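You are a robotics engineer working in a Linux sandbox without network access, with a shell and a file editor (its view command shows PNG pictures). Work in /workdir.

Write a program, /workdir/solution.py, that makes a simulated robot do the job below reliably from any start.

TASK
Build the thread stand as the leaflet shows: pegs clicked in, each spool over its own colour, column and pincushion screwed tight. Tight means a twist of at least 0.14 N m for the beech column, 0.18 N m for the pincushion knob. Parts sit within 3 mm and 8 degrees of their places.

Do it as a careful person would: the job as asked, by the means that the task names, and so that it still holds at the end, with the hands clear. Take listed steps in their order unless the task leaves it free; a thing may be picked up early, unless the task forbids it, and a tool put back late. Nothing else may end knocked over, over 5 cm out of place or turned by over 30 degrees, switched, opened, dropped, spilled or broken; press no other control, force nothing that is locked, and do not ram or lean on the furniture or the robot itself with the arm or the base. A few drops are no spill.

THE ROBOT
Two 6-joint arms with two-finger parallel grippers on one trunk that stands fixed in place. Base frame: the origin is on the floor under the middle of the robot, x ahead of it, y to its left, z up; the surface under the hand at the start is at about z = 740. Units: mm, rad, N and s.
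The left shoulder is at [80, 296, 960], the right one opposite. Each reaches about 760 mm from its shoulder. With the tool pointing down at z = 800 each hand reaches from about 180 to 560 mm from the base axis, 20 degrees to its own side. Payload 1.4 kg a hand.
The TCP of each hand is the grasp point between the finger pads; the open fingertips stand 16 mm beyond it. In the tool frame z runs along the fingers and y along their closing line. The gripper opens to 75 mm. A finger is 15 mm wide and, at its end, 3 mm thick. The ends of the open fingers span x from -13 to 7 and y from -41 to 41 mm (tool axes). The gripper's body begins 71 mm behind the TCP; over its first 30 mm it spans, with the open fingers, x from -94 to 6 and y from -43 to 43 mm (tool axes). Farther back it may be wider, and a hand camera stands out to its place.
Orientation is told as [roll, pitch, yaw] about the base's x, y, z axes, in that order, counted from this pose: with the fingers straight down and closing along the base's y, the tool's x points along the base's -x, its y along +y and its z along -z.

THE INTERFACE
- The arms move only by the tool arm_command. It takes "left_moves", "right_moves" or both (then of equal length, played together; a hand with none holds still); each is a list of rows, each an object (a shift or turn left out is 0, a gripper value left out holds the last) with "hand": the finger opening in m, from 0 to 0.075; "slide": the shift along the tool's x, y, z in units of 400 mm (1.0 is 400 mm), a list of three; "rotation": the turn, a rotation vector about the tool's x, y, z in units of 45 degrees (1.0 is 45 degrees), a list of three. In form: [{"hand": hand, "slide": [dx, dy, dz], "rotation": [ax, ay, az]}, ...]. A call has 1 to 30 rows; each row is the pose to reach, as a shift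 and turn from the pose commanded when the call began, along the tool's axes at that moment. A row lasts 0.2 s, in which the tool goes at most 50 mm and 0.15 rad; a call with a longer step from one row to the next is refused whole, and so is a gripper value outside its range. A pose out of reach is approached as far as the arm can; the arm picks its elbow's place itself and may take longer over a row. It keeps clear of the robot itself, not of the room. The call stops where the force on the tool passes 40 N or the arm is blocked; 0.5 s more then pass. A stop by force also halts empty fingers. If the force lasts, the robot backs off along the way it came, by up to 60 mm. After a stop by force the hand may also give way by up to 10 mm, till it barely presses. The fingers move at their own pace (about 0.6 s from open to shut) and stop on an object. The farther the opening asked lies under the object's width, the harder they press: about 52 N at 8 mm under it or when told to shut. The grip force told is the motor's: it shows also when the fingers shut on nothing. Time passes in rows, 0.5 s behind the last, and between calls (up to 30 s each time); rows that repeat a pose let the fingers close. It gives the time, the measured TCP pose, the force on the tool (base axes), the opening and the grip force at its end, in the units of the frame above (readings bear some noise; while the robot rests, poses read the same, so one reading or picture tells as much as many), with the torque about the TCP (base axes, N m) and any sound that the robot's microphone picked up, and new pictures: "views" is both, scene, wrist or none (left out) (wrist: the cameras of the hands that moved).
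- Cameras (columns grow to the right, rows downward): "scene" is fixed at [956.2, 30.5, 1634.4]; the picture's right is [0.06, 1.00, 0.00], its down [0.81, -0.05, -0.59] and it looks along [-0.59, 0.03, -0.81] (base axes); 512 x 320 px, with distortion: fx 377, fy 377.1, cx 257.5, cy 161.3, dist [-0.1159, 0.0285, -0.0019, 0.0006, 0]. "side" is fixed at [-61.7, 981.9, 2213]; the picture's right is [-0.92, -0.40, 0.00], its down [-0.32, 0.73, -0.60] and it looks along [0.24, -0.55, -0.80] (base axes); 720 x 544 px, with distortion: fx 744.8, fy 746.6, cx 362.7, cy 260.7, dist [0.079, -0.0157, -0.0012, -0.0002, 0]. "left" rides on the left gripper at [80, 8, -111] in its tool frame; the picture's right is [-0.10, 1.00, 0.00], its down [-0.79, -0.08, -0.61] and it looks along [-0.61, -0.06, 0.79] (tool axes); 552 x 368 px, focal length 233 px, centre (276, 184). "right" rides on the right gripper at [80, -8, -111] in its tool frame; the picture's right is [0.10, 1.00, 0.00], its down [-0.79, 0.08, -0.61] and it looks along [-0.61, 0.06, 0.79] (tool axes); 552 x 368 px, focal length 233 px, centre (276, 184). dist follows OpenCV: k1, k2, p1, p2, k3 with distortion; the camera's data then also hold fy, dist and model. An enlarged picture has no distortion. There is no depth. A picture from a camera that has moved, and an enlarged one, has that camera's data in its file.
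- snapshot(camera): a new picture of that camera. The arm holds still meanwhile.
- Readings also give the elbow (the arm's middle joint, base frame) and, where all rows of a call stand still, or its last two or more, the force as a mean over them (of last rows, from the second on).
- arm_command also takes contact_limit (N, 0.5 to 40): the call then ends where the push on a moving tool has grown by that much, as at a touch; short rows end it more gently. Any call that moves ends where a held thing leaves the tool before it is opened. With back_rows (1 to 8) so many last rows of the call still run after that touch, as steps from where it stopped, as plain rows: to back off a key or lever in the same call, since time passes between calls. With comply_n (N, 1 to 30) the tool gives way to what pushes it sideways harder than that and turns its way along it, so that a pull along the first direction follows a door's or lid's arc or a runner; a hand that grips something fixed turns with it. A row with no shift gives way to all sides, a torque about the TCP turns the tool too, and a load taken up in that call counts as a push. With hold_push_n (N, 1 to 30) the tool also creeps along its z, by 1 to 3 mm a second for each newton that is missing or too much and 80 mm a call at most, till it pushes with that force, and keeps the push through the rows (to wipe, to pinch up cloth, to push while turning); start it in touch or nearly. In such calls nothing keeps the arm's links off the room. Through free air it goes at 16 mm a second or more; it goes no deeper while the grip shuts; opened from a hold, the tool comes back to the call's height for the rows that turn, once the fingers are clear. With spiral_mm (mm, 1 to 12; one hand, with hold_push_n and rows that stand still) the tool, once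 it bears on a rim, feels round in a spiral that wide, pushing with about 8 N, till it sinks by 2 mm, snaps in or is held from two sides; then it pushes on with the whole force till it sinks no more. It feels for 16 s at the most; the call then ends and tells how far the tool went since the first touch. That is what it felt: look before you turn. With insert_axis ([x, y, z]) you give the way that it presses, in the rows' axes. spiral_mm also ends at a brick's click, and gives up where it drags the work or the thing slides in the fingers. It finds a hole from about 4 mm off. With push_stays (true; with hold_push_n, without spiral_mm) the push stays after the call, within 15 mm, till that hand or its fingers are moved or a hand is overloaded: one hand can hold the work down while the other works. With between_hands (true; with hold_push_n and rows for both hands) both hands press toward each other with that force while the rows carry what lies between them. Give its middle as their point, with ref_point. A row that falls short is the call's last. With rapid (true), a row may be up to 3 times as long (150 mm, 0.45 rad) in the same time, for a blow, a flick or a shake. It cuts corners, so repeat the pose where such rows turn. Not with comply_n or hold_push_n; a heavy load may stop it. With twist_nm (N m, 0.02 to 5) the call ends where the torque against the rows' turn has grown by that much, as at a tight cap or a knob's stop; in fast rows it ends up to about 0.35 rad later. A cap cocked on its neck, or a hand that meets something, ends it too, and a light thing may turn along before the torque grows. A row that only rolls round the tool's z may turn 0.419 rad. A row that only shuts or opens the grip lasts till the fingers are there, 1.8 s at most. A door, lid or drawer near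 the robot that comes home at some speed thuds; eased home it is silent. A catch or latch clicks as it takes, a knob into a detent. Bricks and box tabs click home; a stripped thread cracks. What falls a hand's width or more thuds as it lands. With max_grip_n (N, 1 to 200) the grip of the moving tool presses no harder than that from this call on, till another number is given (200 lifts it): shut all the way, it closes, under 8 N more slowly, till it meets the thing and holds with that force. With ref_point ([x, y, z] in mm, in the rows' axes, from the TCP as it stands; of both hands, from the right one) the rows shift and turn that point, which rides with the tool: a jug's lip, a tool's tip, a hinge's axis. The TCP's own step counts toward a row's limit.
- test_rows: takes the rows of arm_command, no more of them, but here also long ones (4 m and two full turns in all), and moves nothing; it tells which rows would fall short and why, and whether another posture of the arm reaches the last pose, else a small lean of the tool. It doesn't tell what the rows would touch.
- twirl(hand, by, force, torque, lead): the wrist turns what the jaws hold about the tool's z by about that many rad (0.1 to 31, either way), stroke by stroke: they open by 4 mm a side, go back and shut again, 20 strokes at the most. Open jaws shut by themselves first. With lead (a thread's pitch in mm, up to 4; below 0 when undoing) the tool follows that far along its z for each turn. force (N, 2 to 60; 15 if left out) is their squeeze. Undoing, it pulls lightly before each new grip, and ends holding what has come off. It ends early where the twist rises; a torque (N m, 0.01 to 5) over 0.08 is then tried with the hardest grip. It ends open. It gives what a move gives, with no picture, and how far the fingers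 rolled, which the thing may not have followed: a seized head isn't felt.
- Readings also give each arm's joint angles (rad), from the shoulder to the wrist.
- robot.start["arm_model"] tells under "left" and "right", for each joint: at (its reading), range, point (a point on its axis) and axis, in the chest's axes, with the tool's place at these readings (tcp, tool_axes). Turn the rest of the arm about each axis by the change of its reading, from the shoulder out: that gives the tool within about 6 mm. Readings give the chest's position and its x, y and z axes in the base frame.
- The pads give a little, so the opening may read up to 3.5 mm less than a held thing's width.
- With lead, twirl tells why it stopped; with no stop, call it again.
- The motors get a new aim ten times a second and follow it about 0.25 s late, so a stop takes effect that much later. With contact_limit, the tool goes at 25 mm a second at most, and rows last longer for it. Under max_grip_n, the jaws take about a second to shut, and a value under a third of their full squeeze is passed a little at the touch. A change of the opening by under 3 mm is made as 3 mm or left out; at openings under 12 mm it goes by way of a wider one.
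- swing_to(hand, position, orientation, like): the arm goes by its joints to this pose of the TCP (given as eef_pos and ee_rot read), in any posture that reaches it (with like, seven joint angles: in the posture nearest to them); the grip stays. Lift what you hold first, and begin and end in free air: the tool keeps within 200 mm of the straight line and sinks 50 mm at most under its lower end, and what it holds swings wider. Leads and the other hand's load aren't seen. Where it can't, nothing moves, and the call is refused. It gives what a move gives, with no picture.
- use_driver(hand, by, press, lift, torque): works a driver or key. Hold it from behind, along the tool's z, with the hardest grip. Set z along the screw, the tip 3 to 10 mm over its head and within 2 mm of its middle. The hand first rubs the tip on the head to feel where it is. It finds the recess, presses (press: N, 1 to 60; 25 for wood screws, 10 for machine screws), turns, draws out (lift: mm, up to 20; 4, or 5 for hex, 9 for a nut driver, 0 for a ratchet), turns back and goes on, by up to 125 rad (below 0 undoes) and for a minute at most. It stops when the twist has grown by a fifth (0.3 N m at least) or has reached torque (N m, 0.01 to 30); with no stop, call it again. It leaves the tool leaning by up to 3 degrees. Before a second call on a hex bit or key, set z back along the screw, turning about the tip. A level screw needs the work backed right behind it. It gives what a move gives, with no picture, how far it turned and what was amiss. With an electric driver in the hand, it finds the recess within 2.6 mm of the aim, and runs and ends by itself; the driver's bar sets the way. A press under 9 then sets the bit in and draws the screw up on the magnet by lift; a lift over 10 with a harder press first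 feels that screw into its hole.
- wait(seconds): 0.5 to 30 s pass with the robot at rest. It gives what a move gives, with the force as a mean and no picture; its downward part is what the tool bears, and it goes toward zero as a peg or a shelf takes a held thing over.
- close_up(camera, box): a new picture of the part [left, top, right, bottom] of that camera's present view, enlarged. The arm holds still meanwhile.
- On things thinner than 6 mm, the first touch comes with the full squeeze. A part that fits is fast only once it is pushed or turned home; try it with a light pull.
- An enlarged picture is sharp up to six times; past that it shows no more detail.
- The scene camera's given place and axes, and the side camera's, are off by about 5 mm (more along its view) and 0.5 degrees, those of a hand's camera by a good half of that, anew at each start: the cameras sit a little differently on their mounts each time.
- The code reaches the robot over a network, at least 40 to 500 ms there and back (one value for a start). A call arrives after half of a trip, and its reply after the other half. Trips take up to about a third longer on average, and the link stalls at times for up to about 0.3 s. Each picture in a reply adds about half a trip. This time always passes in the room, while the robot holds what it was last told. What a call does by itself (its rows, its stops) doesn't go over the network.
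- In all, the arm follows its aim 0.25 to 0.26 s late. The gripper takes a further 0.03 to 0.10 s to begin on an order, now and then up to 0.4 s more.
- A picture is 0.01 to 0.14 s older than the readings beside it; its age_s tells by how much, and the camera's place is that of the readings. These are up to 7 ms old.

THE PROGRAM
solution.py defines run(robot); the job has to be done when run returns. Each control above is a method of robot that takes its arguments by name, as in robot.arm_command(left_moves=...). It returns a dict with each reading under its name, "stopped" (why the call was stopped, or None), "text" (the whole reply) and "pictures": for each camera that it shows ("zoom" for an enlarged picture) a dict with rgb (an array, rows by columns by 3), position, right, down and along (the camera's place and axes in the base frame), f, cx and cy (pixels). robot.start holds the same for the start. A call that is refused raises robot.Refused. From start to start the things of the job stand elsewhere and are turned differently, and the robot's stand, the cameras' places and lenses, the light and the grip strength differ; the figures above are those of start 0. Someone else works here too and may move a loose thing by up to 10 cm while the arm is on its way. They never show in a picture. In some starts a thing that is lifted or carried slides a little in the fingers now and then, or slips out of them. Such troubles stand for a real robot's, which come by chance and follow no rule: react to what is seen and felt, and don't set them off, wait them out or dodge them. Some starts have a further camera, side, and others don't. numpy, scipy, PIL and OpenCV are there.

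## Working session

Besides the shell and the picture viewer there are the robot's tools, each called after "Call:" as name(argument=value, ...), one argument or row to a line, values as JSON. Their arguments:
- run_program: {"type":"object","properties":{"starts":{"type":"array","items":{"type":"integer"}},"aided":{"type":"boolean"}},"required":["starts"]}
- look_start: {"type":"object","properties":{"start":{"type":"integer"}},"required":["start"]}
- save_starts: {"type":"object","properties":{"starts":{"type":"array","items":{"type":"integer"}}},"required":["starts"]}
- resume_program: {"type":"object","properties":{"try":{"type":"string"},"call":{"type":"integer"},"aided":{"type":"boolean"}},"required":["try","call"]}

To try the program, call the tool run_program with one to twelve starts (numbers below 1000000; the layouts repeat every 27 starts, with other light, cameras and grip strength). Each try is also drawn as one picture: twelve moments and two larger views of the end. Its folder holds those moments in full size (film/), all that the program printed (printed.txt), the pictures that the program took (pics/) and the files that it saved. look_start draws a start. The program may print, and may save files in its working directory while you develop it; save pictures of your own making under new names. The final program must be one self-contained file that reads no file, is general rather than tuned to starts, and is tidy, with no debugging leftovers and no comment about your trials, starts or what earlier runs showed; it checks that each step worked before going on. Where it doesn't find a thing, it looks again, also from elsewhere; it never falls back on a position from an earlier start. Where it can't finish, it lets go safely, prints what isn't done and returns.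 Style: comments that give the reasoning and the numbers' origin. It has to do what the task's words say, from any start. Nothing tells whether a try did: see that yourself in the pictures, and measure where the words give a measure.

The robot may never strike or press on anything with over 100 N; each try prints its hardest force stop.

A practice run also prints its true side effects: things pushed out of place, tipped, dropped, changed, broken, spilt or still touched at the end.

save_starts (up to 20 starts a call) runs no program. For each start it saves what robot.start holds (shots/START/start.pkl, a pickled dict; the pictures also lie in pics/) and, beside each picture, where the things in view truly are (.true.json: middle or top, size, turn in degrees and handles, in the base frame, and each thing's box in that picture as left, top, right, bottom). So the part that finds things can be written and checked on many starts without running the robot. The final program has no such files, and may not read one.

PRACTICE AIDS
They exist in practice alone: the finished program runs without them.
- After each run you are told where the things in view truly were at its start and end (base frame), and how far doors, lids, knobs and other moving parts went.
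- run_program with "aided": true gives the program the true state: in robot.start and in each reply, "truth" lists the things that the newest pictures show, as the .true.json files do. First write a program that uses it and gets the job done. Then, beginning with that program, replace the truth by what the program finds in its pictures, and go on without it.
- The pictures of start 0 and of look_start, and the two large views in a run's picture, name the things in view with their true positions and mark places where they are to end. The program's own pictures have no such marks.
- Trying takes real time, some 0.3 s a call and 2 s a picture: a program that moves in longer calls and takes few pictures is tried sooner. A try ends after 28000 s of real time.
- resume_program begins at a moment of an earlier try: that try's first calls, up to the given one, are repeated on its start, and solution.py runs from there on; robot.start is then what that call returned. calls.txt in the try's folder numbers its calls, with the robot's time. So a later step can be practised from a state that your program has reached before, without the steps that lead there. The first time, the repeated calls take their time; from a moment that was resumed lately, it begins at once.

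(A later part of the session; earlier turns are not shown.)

```bash
cd /workdir && wc -l src/*.py && cat dev.py 2>/dev/null | head -80; ls
```

```text
    69 src/dev.py
    27 src/e1.py
    26 src/e2.py
    24 src/e3.py
    35 src/e4.py
    31 src/e5.py
    28 src/e6.py
    66 src/exp_lib.py
   172 src/p1_geometry.py
   307 src/p2_arm.py
   288 src/p3_parts.py
   225 src/p4_vision.py
   282 src/p5_bench.py
   179 src/p6_find.py
   199 src/p7_plan.py
   350 src/p8_skills.py
   164 src/p9_job.py
    83 src/vis0.py
    13 src/x_body.py
    79 src/x_col.py
    41 src/x_lib.py
    44 src/x_peg.py
    43 src/x_photo.py
    28 src/x_side.py
    28 src/x_survey.py
     8 src/x_tmp.py
    59 src/x_touch.py
  2898 total
a1.py
a10.py
a11.py
a12.py
a2.py
a3.py
a4.py
a5.py
a6.py
a7.py
a8.py
a9.py
b1.py
b2.py
ba.py
build.py
cal12.py
det.py
e.py
ed.py
f1.py
f2.py
g1.py
g10.py
g11.py
g12.py
g13.py
g14.py
g15.py
g2.py
g3.py
g4.py
g5.py
g6.py
g7.py
g8.py
g9.py
geo.py
i1.py
i2.py
lib.py
mock.py
mos.py
o1.py
off.py
pics
runs
s5.py
shots
solution.py
src
src_019
src_021
src_024
src_026
st.py
start0
t1.py
t10.py
t11.py
t12.py
t13.py
t14.py
t15.py
t16.py
t17.py
t18.py
t19.py
t2.py
t20.py
t21.py
t3.py
t4.py
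t5.py
t6.py
t7.py
t8.py
t9.py
tile.py
tr.py
v
vw.py
```

```bash
cd /workdir && cat src/dev.py && cat src/p1_geometry.py src/p2_arm.py
```

```text
# ---- dev hooks
import pickle, time
np.set_printoptions(linewidth=200, suppress=True, precision=1)
DEV = {}
class Spy:
    """logs every call's text (without the readings) to texts.txt"""
    def __init__(s, robot):
        s.r = robot; s.start = robot.start; s.Refused = robot.Refused; s.n = 0; s.t0 = time.time(); s.f = open('texts.txt', 'w'); s.truth = robot.start.get('truth') or []; s.last = robot.start
    def __getattr__(s, name):
        def call(**kw):
            s.n += 1
            if s.last['clock'] > CAP or time.time() - s.t0 > 1.7 * CAP: raise Cap()
            r = getattr(s.r, name)(**kw)
            if r.get('truth'): s.truth = r['truth']
            if 'clock' in r: s.last = r
            keep = [l for l in r['text'].split('\n') if not l.startswith(('left_', 'right_', 'chest', 'clock')) and 'allow a turn' not in l and 'of its own' not in l]
            rows = [len(v) for k, v in kw.items() if k.endswith('moves')]
            s.f.write(f"{s.n} {time.time()-s.t0:.1f} {name} {rows} t={r.get('clock')} {r.get('stopped')} | {' | '.join(keep)}\n"); s.f.flush()
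            for l in keep:
                if 'heard' in l or 'stopped' in l: note('      !!', s.n, l[:200])
            return r
        return call
_note = open('notes.txt', 'w')
def note(*a): print(*a, file=_note, flush=True)
def spy(robot):
    DEV['robot'] = Spy(robot); DEV['log'] = open('views.pkl', 'wb'); DEV['n'] = 0
    pickle.dump(dict(robot.start), DEV['log'])
    return DEV['robot']
import sys
_plays = open('plays.txt', 'w')
def played(arm, before, batch):
    f = lambda v: ' '.join('%.1f' % x for x in v)
    print(DEV['robot'].n, arm.side[0], sys._getframe(2).f_code.co_name, sys._getframe(3).f_code.co_name, len(batch), f(1e3 * before), '|', f(1e3 * (batch[-1] - before)), '|', f(1e3 * (arm.q - before)), '|', f(arm.force), file=_plays, flush=True)
_said = []
def print(*a, _print=print, **k):
    if not k:
        note('PRINT', *a)
        if a in _said or str(a[0]).endswith('is on.'): return
        _said.append(a)
    _print(*a, **k)
def watch(bench): DEV['bench'] = bench
def now(): return 'call %d t=%.0f real %.0f' % (DEV['robot'].n, DEV['robot'].last['clock'], time.time() - DEV['robot'].t0)
STOP_AFTER = None
def enough(bench, seats): return STOP_AFTER is not None and sum(s.done for s in seats) >= STOP_AFTER
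NAMES = dict(base='base', column='column', peg='peg', spool='cotton', shelf='shelf', bobbin='pink', pincushion='cushion')
def truth_of(bench, thing):
    T = [t for t in DEV['robot'].truth if NAMES[thing.kind.name] in t['name']]
    if not T: return ''
    t = min(T, key=lambda t: norm(np.array(t['centre']) - thing.middle - DEV.get('frame', 0)))
    if thing.kind is BASE: DEV['frame'] = np.array(t['centre']) - thing.place * (1, 1, 0) - 760 * Z
    return 'T(%d %d %d y%d t%d)' % (*t['centre'], t['yaw'], t['tilt'])
def seen(view, tag, thing=None, sighting=None):
    b = DEV['bench']; DEV['n'] += 1
    pickle.dump(dict(n=DEV['n'], call=DEV['robot'].n, tag=tag, side=view.arm.side, jpg=cv2.imencode('.jpg', np.ascontiguousarray(view.rgb), [1, 96])[1], focal=view.focal, centre=view.centre, q=view.q, opening=view.arm.opening,
                     errors=view.arm.errors.copy(), cast=view.arm.cast, kind=thing and thing.kind.name, before=thing and thing.pose, pose=sighting and sighting.pose, support=sighting and sighting.support,
                     things=[(t.kind.name, t.colour, t.pose, t.mounted, t is thing) for t in b.things], truth=DEV['robot'].truth), DEV['log']); DEV['log'].flush()
    if thing:
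        d = difference(sighting.pose, thing.pose); R = view.tool[:3, :3] if tag == 'held' else np.eye(3)
        note('     #%d' % DEV['n'], tag, thing, 'sup %.2f cov %.2f' % (sighting.support, sighting.coverage), d[:3] @ R, np.degrees(d[3:] @ R), truth_of(b, thing))
def err(arm, pose):
    e = difference(arm.tool(), pose); return f'{e[:3]} {np.degrees(e[3:])}'
def state(arm): return f'z {arm.tool()[2,3]:.1f} F {arm.force} Mz {arm.moment[2]:.2f} w {arm.opening} lag {((arm.command-arm.q)*1e3).round().astype(int) if arm.command is not None else None}'

CAP = 2700
class Cap(BaseException): pass
_run = run
def run(robot):
    try: _run(robot)
    except Cap: note('CAP', now()); print('CAP')
"""Builds the thread stand in the leaflet's order: column, pegs, spools, shelf, bobbins, pincushion.

The arms are soft and their readings lie centimetres off, so everything rests on the hand cameras.
Models of the parts are fitted to the edges in the pictures. Each such sighting both places the part
and corrects a model of the arm's errors. A part is always measured in the fingers and its seat in
the same view before it goes on, and is looked at again afterwards.

Units are mm, rad, N and N m. A pose is a 4 x 4 matrix; most functions also take stacks of them.
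"""
from functools import lru_cache

import cv2
import numpy as np
from scipy.optimize import linear_sum_assignment
from scipy.spatial import ConvexHull
from scipy.spatial.transform import Rotation

X, Y, Z = np.eye(3)
inv = np.linalg.inv
norm = np.linalg.norm


class Setback(Exception):
    """A step did not work out; the caller may look again and try anew."""
    weight = 1


class Missing(Setback):
    """A search has found nothing. Searching again is less likely to help than repeating another step."""
    weight = 5


# ---------------------------------------------------------------------------------------- poses

def shift(vector):
    vector = np.asarray(vector, float)
    pose = np.tile(np.eye(4), vector.shape[:-1] + (1, 1))
    pose[..., :3, 3] = vector
    return pose


def turn(vector):
    """The pose that turns by a rotation vector."""
    vector = np.asarray(vector, float)
    pose = shift(0 * vector)
    matrices = Rotation.from_rotvec(vector.reshape(-1, 3)).as_matrix()
    pose[..., :3, :3] = matrices.reshape(vector.shape + (3,))
    return pose


def about(axis, angle):
    return turn(np.multiply.outer(angle, axis))


def carry(pose, points):
    return points @ np.swapaxes(pose[..., :3, :3], -1, -2) + pose[..., None, :3, 3]


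def difference(pose, origin):
    """The shift and the rotation vector, in the outer axes, that lead from origin to pose."""
    matrices = pose[..., :3, :3] @ np.swapaxes(origin[..., :3, :3], -1, -2)
    vectors = Rotation.from_matrix(matrices.reshape(-1, 3, 3)).as_rotvec()
    return np.concatenate([(pose - origin)[..., :3, 3], vectors.reshape(matrices.shape[:-1])], -1)


def displaced(pose, step):
    """The inverse of difference."""
    moved = turn(step[..., 3:]) @ pose
    moved[..., :3, 3] = pose[..., :3, 3] + step[..., :3]
    return moved


def tilt_of(pose):
    return np.arccos(np.clip(pose[..., 2, 2], -1, 1))


def yaw_of(pose):
    return np.arctan2(pose[..., 1, 0] - pose[..., 0, 1], pose[..., 0, 0] + pose[..., 1, 1])


def unspun(pose):
    """The pose with the same axis whose y is level, as for a round thing that has toppled along its x."""
    return shift(pose[:3, 3]) @ about(Z, np.arctan2(pose[1, 2], pose[0, 2])) @ about(Y, tilt_of(pose))


def grid(*axes):
    """All combinations of the values on the axes, one to a row."""
    return np.stack(np.meshgrid(*axes, indexing="ij"), -1).reshape(-1, len(axes)).astype(float)


def span(half, step):
    return step * np.arange(-round(half / step), round(half / step) + 1)


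def circle(radius, count):
    angles = np.arange(count) * 2 * np.pi / count
    return radius * np.c_[np.cos(angles), np.sin(angles)]


# ---------------------------------------------------------------------------------------- the arm's chain
# The lengths and limits are those of robot.start["arm_model"], put in closed form so that thousands
# of hand poses can be weighed at once. The joints are heading, shoulder, elbow, wrist pitch, wrist
# yaw and roll; the first four move the wrist in one upright plane.

HEADING, SHOULDER, ELBOW, PITCH, YAW, ROLL = range(6)
MOUNT = np.array([60.0, 300.0, 0.0])             # the left heading axis, from the chest
SHOULDER_OUT, UPPER_ARM, FOREARM, WRIST = 20.0, 264.0, 252.24, 74.0
STRAIGHT = 0.2403                                # the elbow's reading when it is stretched
FLANGE_TO_TCP = shift([44.0, 0.0, 166.33])
DOWN = np.diag([-1.0, 1.0, -1.0, 1.0])           # the tool at roll, pitch and yaw 0
# The joints' ranges. The heading is kept to the front and the elbow to its bent side.
LOWEST = np.array([-1.8, -1.52, STRAIGHT + 0.05, -1.52, -1.52, -2.04])
HIGHEST = np.array([1.8, 2.04, 3.03, 1.52, 1.52, 2.04])
# A pose keeps this far inside them, as the commands have to lead the joints. The elbow keeps further
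# from stretched, where it could no longer move the hand outward.
RESERVE = np.array([0.08, 0.08, 0.2, 0.08, 0.08, 0.08])


def unfold(q):
    """Joint angles -> heading, the wrist's reach and height, the hand's pitch, wrist yaw, roll."""
    heading, shoulder, elbow, pitch, yaw, roll = np.moveaxis(q, -1, 0)
    forearm = shoulder + elbow - STRAIGHT
    reach = UPPER_ARM * np.sin(shoulder) + FOREARM * np.sin(forearm)
    height = UPPER_ARM * np.cos(shoulder) + FOREARM * np.cos(forearm)
    return np.stack([heading, reach, height, shoulder + elbow + pitch - np.pi, yaw, roll], -1)


def fold(unfolded, least_bend=0.0):
    """The inverse of unfold. A wrist that is too far out keeps its height and is drawn in."""
    heading, reach, height, hand, yaw, roll = np.moveaxis(unfolded, -1, 0)
    squares, product = UPPER_ARM ** 2 + FOREARM ** 2, 2 * UPPER_ARM * FOREARM
    reach = np.minimum(reach, np.sqrt(np.maximum(squares + product * np.cos(least_bend) - height ** 2, 0)))
    bend = np.arccos(np.clip((reach ** 2 + height ** 2 - squares) / product, -1, 1))
    shoulder = np.arctan2(reach, height) - np.arctan2(FOREARM * np.sin(bend), UPPER_ARM + FOREARM * np.cos(bend))
    elbow = bend + STRAIGHT
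    return np.stack([heading, shoulder, elbow, hand + np.pi - shoulder - elbow, yaw, roll], -1)


def chain(q):
    """The tool's pose, from the arm's mount, if the arm were as its drawing says."""
    heading, reach, height, hand, yaw, roll = np.moveaxis(unfold(q), -1, 0)
    wrist = shift(np.stack([SHOULDER_OUT + reach, 0 * reach, height], -1))
    return (about(Z, heading) @ wrist @ about(Y, hand) @ shift(-WRIST * Z)
            @ about(X, yaw) @ about(Z, roll) @ DOWN @ FLANGE_TO_TCP)


def unchain(pose):
    """The inverse of chain. A pose out of reach gives a stretched elbow."""
    flange = pose @ inv(FLANGE_TO_TCP) @ DOWN
    heading = np.arctan2(flange[..., 1, 3], flange[..., 0, 3])
    flange = about(Z, -heading) @ flange
    hand = np.arctan2(flange[..., 0, 2], flange[..., 2, 2])
    return fold(np.stack([heading,
                          flange[..., 0, 3] - SHOULDER_OUT + WRIST * np.sin(hand),
                          flange[..., 2, 3] + WRIST * np.cos(hand),
                          hand,
                          np.arcsin(np.clip(-flange[..., 1, 2], -1, 1)),
                          np.arctan2(flange[..., 1, 0], flange[..., 1, 1])], -1))


def jacobian(q):
    return difference(chain(q + 1e-5 * np.eye(6)), chain(q)).T / 1e-5


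def leeway(q):
    """How far the joint nearest to a limit is from it; below 0 the pose can't be held."""
    return (np.minimum(q - LOWEST, HIGHEST - q) - RESERVE).min(-1)


def hand_turn(yaw, lean):
    """The hand pointing down, its fingers leaning away from its camera, turned by yaw."""
    return about(Z, yaw) @ about(Y, -np.asarray(lean)) @ DOWN


# ---------------------------------------------------------------------------------------- calibration

class Calibration:
    """A Kalman filter over the errors of both arms and the places of the things that stand upright.

    A thing stays put and level while a camera moves round it; that is all the filter goes by.
    """

    OFFSET, SAG = slice(0, 6), slice(6, 9)
    MOUNT, CAMERA, STRETCH = (slice(first, first + 6) for first in (9, 15, 21))      # a shift and a turn each
    # The spreads cover the errors that the robot's description owns up to: 2 to 6 degrees at the
    # hand, and about 3 mm and 0.3 degrees at its camera's mount.
    SPREAD = np.r_[np.repeat([0.05, 0.015, 10.0, 0.025, 3.0, 0.005], [6, 3, 3, 3, 3, 3]), 12, 2, 2, 0.003, 0.016, 0.012]
    # What the model leaves unexplained in one sighting (mm and rad).
    UNEXPLAINED = np.diag(np.repeat([1.0, 0.003], 3) ** 2)
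    # Nothing shows where the whole scene stands, or how it is turned. So the left arm's mount sets that.
    DATUM = [HEADING, 9, 10, 14]

    def __init__(self):
        self.state = np.zeros(0)
        self.covariance = np.zeros((0, 0))

    def enrol(self, values, spreads):
        """Adds unknowns and returns their indices."""
        slots = len(self.state) + np.arange(len(values))
        self.state = np.r_[self.state, values]
        self.covariance = np.pad(self.covariance, (0, len(values)))
        self.loosen(slots, spreads)
        return slots

    def loosen(self, slots, spreads):
        self.covariance[slots, slots] += np.square(spreads)

    def update(self, slots, misfit, noise, gate=30.0):
        """Makes misfit(state[slots]) small. Returns False, and changes nothing, if it is past belief."""
        state = self.state
        for _ in range(3):
            values = misfit(state[slots] + np.vstack([0 * slots, 1e-5 * np.eye(len(slots))]))
            slope = (values[1:] - values[0]).T / 1e-5
            surprise = slope @ (state - self.state)[slots] - values[0]
            cross = self.covariance[:, slots] @ slope.T
            weight = inv(slope @ cross[slots] + noise)
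            state = self.state + cross @ weight @ surprise
        if surprise @ weight @ surprise > gate:
            return False
        self.state = state
        self.covariance -= cross @ weight @ cross.T
        self.covariance = (self.covariance + self.covariance.T) / 2
        return True


# ---------------------------------------------------------------------------------------- the arms

class Arm:
    """One arm, steered joint by joint.

    Friction makes each joint trail its command by a nearly constant angle, a centimetre or more at the
    hand. So a command leads the wanted angle by that lag, which is learnt from move to move.
    """

    LAG = np.array([0.013, 0.033, 0.027, 0.026, 0.022, 0.020])   # read off free moves
    STIFFNESS = np.array([70.0, 76.0, 76.0, 9.0, 9.0, 4.8])      # N m / rad, from pressing on the table
    # The readings are the motors'. Against the hand camera's picture, a motor runs ahead of its link by
    # a share of its own lag, and by its gear's play.
    WIND_UP = np.array([0.13, 0.055, 0.055, 0.10, 0.11, 0.11])
    PLAY = np.array([0.0022, 0.0, 0.0, 0.0007, 0.0013, 0.0013])
    KICK_YIELD = 0.45                                            # a joint moves by this share of a kick's excess
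    WIDEST = 75.0

    def __init__(self, robot, side, calibration):
        self.robot, self.side, self.calibration = robot, side, calibration
        self.sign = 1.0 if side == "left" else -1.0
        self.mount = shift(np.round(robot.start["chest position"]) + MOUNT * [1, self.sign, 1])
        spreads = Calibration.SPREAD.copy()
        spreads[Calibration.DATUM] *= 0.0 if side == "left" else 1.4
        self.slots = calibration.enrol(0 * spreads, spreads)
        self.lags = np.array([self.LAG, self.LAG])               # going up and going down
        self.kicks = 0.006 + self.lags                           # the least kicks that move the joints
        self.command, self.adrift = None, True                   # in joint angles; adrift while it is only a guess
        self.read(robot.start)
        self.held, self.source = None, None                      # what it carries, and its pose when it took that
        self.gripping = False                                    # whether the fingers are told to shut
        self.cast = np.zeros(2)                                  # the camera's colour cast
        self.heard = ""
        picture = robot.start["pictures"][side]
        camera = shift(picture["position"])
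        axes = np.transpose([picture[name] for name in ("right", "down", "along")])
        camera[:3, :3] = Rotation.from_matrix(axes).as_matrix()
        self.lens = inv(self.mount @ chain(self.reading)) @ camera
        self.focal, self.centre = picture["f"], np.array([picture["cx"], picture["cy"]])
        self.size = np.array(np.shape(picture["rgb"])[1::-1])

    def read(self, reply):
        """Takes the joint angles from a reply. They come in steps of 0.1 degree; the position refines them."""
        raw = reply[self.side + "_joint angles"]
        q = np.array([-self.sign * raw[0], raw[1], raw[3], raw[4],
                      self.sign * (raw[5] - np.pi / 2), self.sign * raw[6]])
        told = shift(reply[self.side + "_eef_pos"])
        told[:3, :3] = Rotation.from_euler("xyz", reply[self.side + "_ee_rot"]).as_matrix()
        weights = 1 / np.repeat([0.1, 0.0006], 3)
        slope = jacobian(q) * weights[:, None]
        error = difference(told @ DOWN, self.mount @ chain(q)) * weights
        self.reading = q + np.linalg.solve(slope.T @ slope + np.eye(6) / 0.0006 ** 2, slope.T @ error)
        self.command = self.reading if self.command is None else self.command
        load = self.command - self.reading
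        self.q = self.reading - self.WIND_UP * load - self.PLAY * np.tanh(load / 0.003)
        self.opening = reply[self.side + "_width"]
        self.force = np.array(reply[self.side + "_force"])
        self.moment = np.array(reply[self.side + "_moment"])

    # ---- where the hand truly is

    @staticmethod
    def true_angles(errors, q):
        """The links' angles with the motors' offsets and the sag under the arm's weight."""
        unfolded = unfold(q)
        hand = -130 * np.sin(unfolded[..., 3])          # the hand's weight acts about 130 mm below the wrist
        whole = unfolded[..., 1] + hand
        levers = np.stack([whole, whole - UPPER_ARM * np.sin(q[..., SHOULDER]), hand], -1) / 400
        angles = q + errors[..., Calibration.OFFSET]
        angles[..., SHOULDER:YAW] += errors[..., Calibration.SAG] * levers
        return angles

    def true_mount(self, errors, q):
        """The mount's pose. Over the elbow's last 0.65 rad to stretched, it seems to move by up to 15 mm and a degree."""
        stretch = np.maximum(1 - (q[..., ELBOW, None] - STRAIGHT) / 0.65, 0)
        error = errors[..., Calibration.MOUNT] + stretch * errors[..., Calibration.STRETCH]
        return self.mount @ shift(error[..., :3]) @ turn(error[..., 3:])

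    def true_lens(self, errors):
        error = errors[..., Calibration.CAMERA]
        return shift(error[..., :3]) @ self.lens @ turn(error[..., 3:])

    def true_tool(self, errors, q):
        return self.true_mount(errors, q) @ chain(self.true_angles(errors, q))

    @property
    def errors(self):
        return self.calibration.state[self.slots]

    def tool(self, q=None):
        return self.true_tool(self.errors, self.q if q is None else q)

    pose = property(tool)

    def locate(self, point, q=None):
        """Where a point of the tool is in the room."""
        return carry(self.tool(q), point[None])[..., 0, :]

    def joints(self, pose):
        """The angles at which the tool truly has this pose."""
        q = unchain(inv(self.mount) @ pose)
        for share in (1, 0.7, 0.7, 0.7, 0.7):
            q = q + share * (unchain(inv(self.true_mount(self.errors, q)) @ pose) - self.true_angles(self.errors, q))
        return q

    def margin(self, pose):
        """The leeway at this pose, less 0.1 for each millimetre past the first three that the arm falls short of it."""
        q = self.joints(pose)
        return leeway(q) - 0.1 * np.maximum(norm((self.tool(q) - pose)[..., :3, 3], axis=-1) - 3, 0)

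    # ---- commands

    def resume(self):
        """Makes the command known again, at the start or after a stop, without moving the hand."""
        pose = self.mount @ chain(self.reading)
        angles = Rotation.from_matrix((pose @ DOWN)[:3, :3]).as_euler("xyz")
        try:
            reply = self.robot.swing_to(hand=self.side, position=pose[:3, 3].tolist(), orientation=angles.tolist())
        except self.robot.Refused:                # too near the robot's body; the guess will do to get away
            note("      resume refused")  #dev
            return
        self.command, self.adrift = self.reading, False
        self.read(reply)

    def play(self, commands, opening=None):
        """Sends joint commands, a row each, split where a row would pass 50 mm or 0.15 rad."""
        if self.adrift:
            self.resume()
        before = self.q  #dev
        rows = [self.command]
        for command in np.clip(commands, LOWEST, HIGHEST):
            step = difference(chain(command), chain(rows[-1]))
            count = int(max(norm(step[:3]) / 47, norm(step[3:]) / 0.142)) + 1
            rows.extend(np.linspace(rows[-1], command, count + 1)[1:])
        for first in range(1, len(rows), 30):
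            batch = np.array(rows[first:first + 30])
            steps = difference(inv(chain(self.command)) @ chain(batch), np.eye(4))
            moves = [{"slide": (step[:3] / 400).tolist(), "rotation": (step[3:] / (np.pi / 4)).tolist()}
                     for step in steps]
            if opening is not None:
                moves[0]["hand"], self.gripping = min(opening, self.WIDEST) / 1000, opening == 0
            reply = self.robot.arm_command(**{self.side + "_moves": moves})
            trouble = reply["stopped"] or ("out of reach" in reply["text"] and "out of reach")
            self.command, self.adrift = (None, True) if trouble else (batch[-1], self.adrift)
            self.read(reply)
            played(self, before, batch)  #dev
            self.heard += reply["text"]
            if trouble:
                raise Setback(f"the {self.side} arm was stopped: {trouble}")

    def lead(self, path):
        """The commands that make the joints follow a path, and the way each joint's last run went."""
        steps = np.diff(np.vstack([self.q, path]), axis=0)
        sense = np.sign(steps) * (abs(steps).sum(0) > 0.004)      # smaller steps can't be made this way
        for row in range(1, len(sense)):
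            sense[row] = np.where(abs(steps[row]) > 1e-5, sense[row], sense[row - 1])
        lags = np.where(sense > 0, self.lags[0], self.lags[1]) * sense
        last_run = (np.cumprod(sense[::-1] == sense[-1], axis=0) * steps[::-1]).sum(0)
        return np.vstack([self.q + 0.7 * lags[0], path + lags]), last_run

    def glide(self, path, opening=None, free=True):
        """Follows joint angles, a row each, and ends without load. A move through free air tells the lags."""
        commands, last_run = self.lead(path)
        self.play([*commands, commands[-1], commands[-1], path[-1]], opening)
        if free:
            short = np.clip((path[-1] - self.q) * np.sign(last_run), -0.01, 0.01)
            self.lags += 0.5 * short * np.array([last_run > 0.015, last_run < -0.015])
            self.lags = np.clip(self.lags, 0.3 * self.LAG, 2 * self.LAG)

    def bear_along(self, path, force, point):
        """Follows joint angles while a point of the tool presses down, and stays under that load."""
        commands, _ = self.lead(path)
        commands += [self.bearing(force, point, q) for q in (self.q, *path)]
        self.play([*commands, commands[-1]])

    def relax(self, opening=None):
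        """Takes all load off the joints; then, if an opening is given, moves the fingers."""
        if self.adrift or (abs(self.command - self.q) > 0.5 * self.LAG).any():
            self.play([self.q] * 2)
        if opening is not None:
            self.play([self.q] * 4, opening)

    def line(self, pose, speed=12.0, **options):
        """Takes the tool straight to a pose, by speed mm a row at most."""
        start = self.tool()
        step = difference(pose, start)
        count = int(1.5 * max(norm(step[:3]), 320 * norm(step[3:])) / speed) + 2
        poses = displaced(start, np.outer(ease(count), step))
        self.glide(fold(unfold(self.joints(poses)), least_bend=0.18), **options)

    # The last millimetres. A joint that is led slowly sticks and then jumps by 2 to 6 mm at the hand, but a
    # short kick moves it by less. Heading and elbow rest meanwhile: the wrist does the aiming, which tilts
    # the hand by a degree at most, and the shoulder alone swings the hand down on a known arc.

    def poised(self, pose, height):
        """The tool's pose from which the shoulder alone lowers it by height to this pose."""
        q = self.joints(pose)
        q[SHOULDER] += height / jacobian(q)[2, SHOULDER]
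        return self.tool(q)

    def solve(self, point, target):
        """The angles that take a point of the tool to a target by shoulder and wrist alone."""
        q, free = self.q.copy(), [SHOULDER, PITCH, YAW]
        for _ in range(4):
            slope = (self.locate(point, q + 1e-5 * np.eye(6)[free]) - self.locate(point, q)).T / 1e-5
            q[free] += np.linalg.solve(slope, target - self.locate(point, q))
        return q

    def kick(self, step):
        """Moves joints by a few milliradians, with a command that lasts for one row only."""
        start, sense = self.q, np.sign(step)
        ways = np.array([sense > 0, sense < 0])
        kick = (self.kicks * ways).sum(0) + np.minimum(abs(step), 0.02) / self.KICK_YIELD
        self.play([start + sense * kick, start + step, start + step])
        short = np.clip(abs(step) - sense * (self.q - start), -0.004, 0.004)
        self.kicks = np.clip(self.kicks + ways * 0.4 * short / self.KICK_YIELD, 0.5 * self.LAG, 2.2 * self.LAG)

    def aim(self, point, target, within, height=0.0, leeway=1.0):
        """Brings a point of the tool onto the shoulder's arc through a target, height (give or take leeway) above it."""
        for _ in range(8):
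            step = self.solve(point, target) - self.q
            rise = -jacobian(self.q)[2, SHOULDER]
            step[SHOULDER] -= height / rise
            # The fingertips are 260 mm from the wrist.
            step *= abs(step) * (0, rise / leeway, 0, 260 / within, 260 / within, 0) > 1
            if not step.any():
                break
            self.kick(step)

    def bearing(self, force, point, q):
        """The commands' share that makes a point of the tool press down with a force."""
        slope = (self.locate(point, q + 1e-5 * np.eye(6)) - self.locate(point, q))[:, 2] / 1e-5
        return -force * slope / 1000 / self.STIFFNESS

    def lower(self, height):
        """Swings the hand down by the shoulder alone. What stops it short bears 0.4 N for each millimetre."""
        step = -height / jacobian(self.q)[2, SHOULDER]
        self.play(self.q + np.outer(self.lags[0, SHOULDER] + step * np.minimum(np.arange(7) / 4, 1), np.eye(6)[SHOULDER]))

    def press(self, force, point, wiggle=0.0):
        """Presses a point of the tool down on what it touches, while the wrist urges it round with wiggle N."""
        command = self.q + self.bearing(force, point, self.q) + self.lags[0] * np.eye(6)[SHOULDER]
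        rows = list(np.linspace(self.command, command, 4)[1:])
        if wiggle:
            # Once round, once back, and then fading, so that a wrist that is free ends where it began.
            ring = (circle(1.0, 6) @ np.eye(6)[[PITCH, YAW]])[[*range(6), *range(5, -1, -1), 4, 2, 0, 4, 2, 0]]
            sizes = np.outer(np.r_[np.ones(12), np.linspace(0.95, 0.55, 6)], self.LAG + 0.26 * wiggle / self.STIFFNESS)
            rows.extend(command + sizes * ring)
        self.play([*rows, command, command])


def ease(count):
    """Shares of a way for count rows, with a gentle start and end."""
    return (1 - np.cos(np.linspace(0, np.pi, count + 1)[1:])) / 2
```

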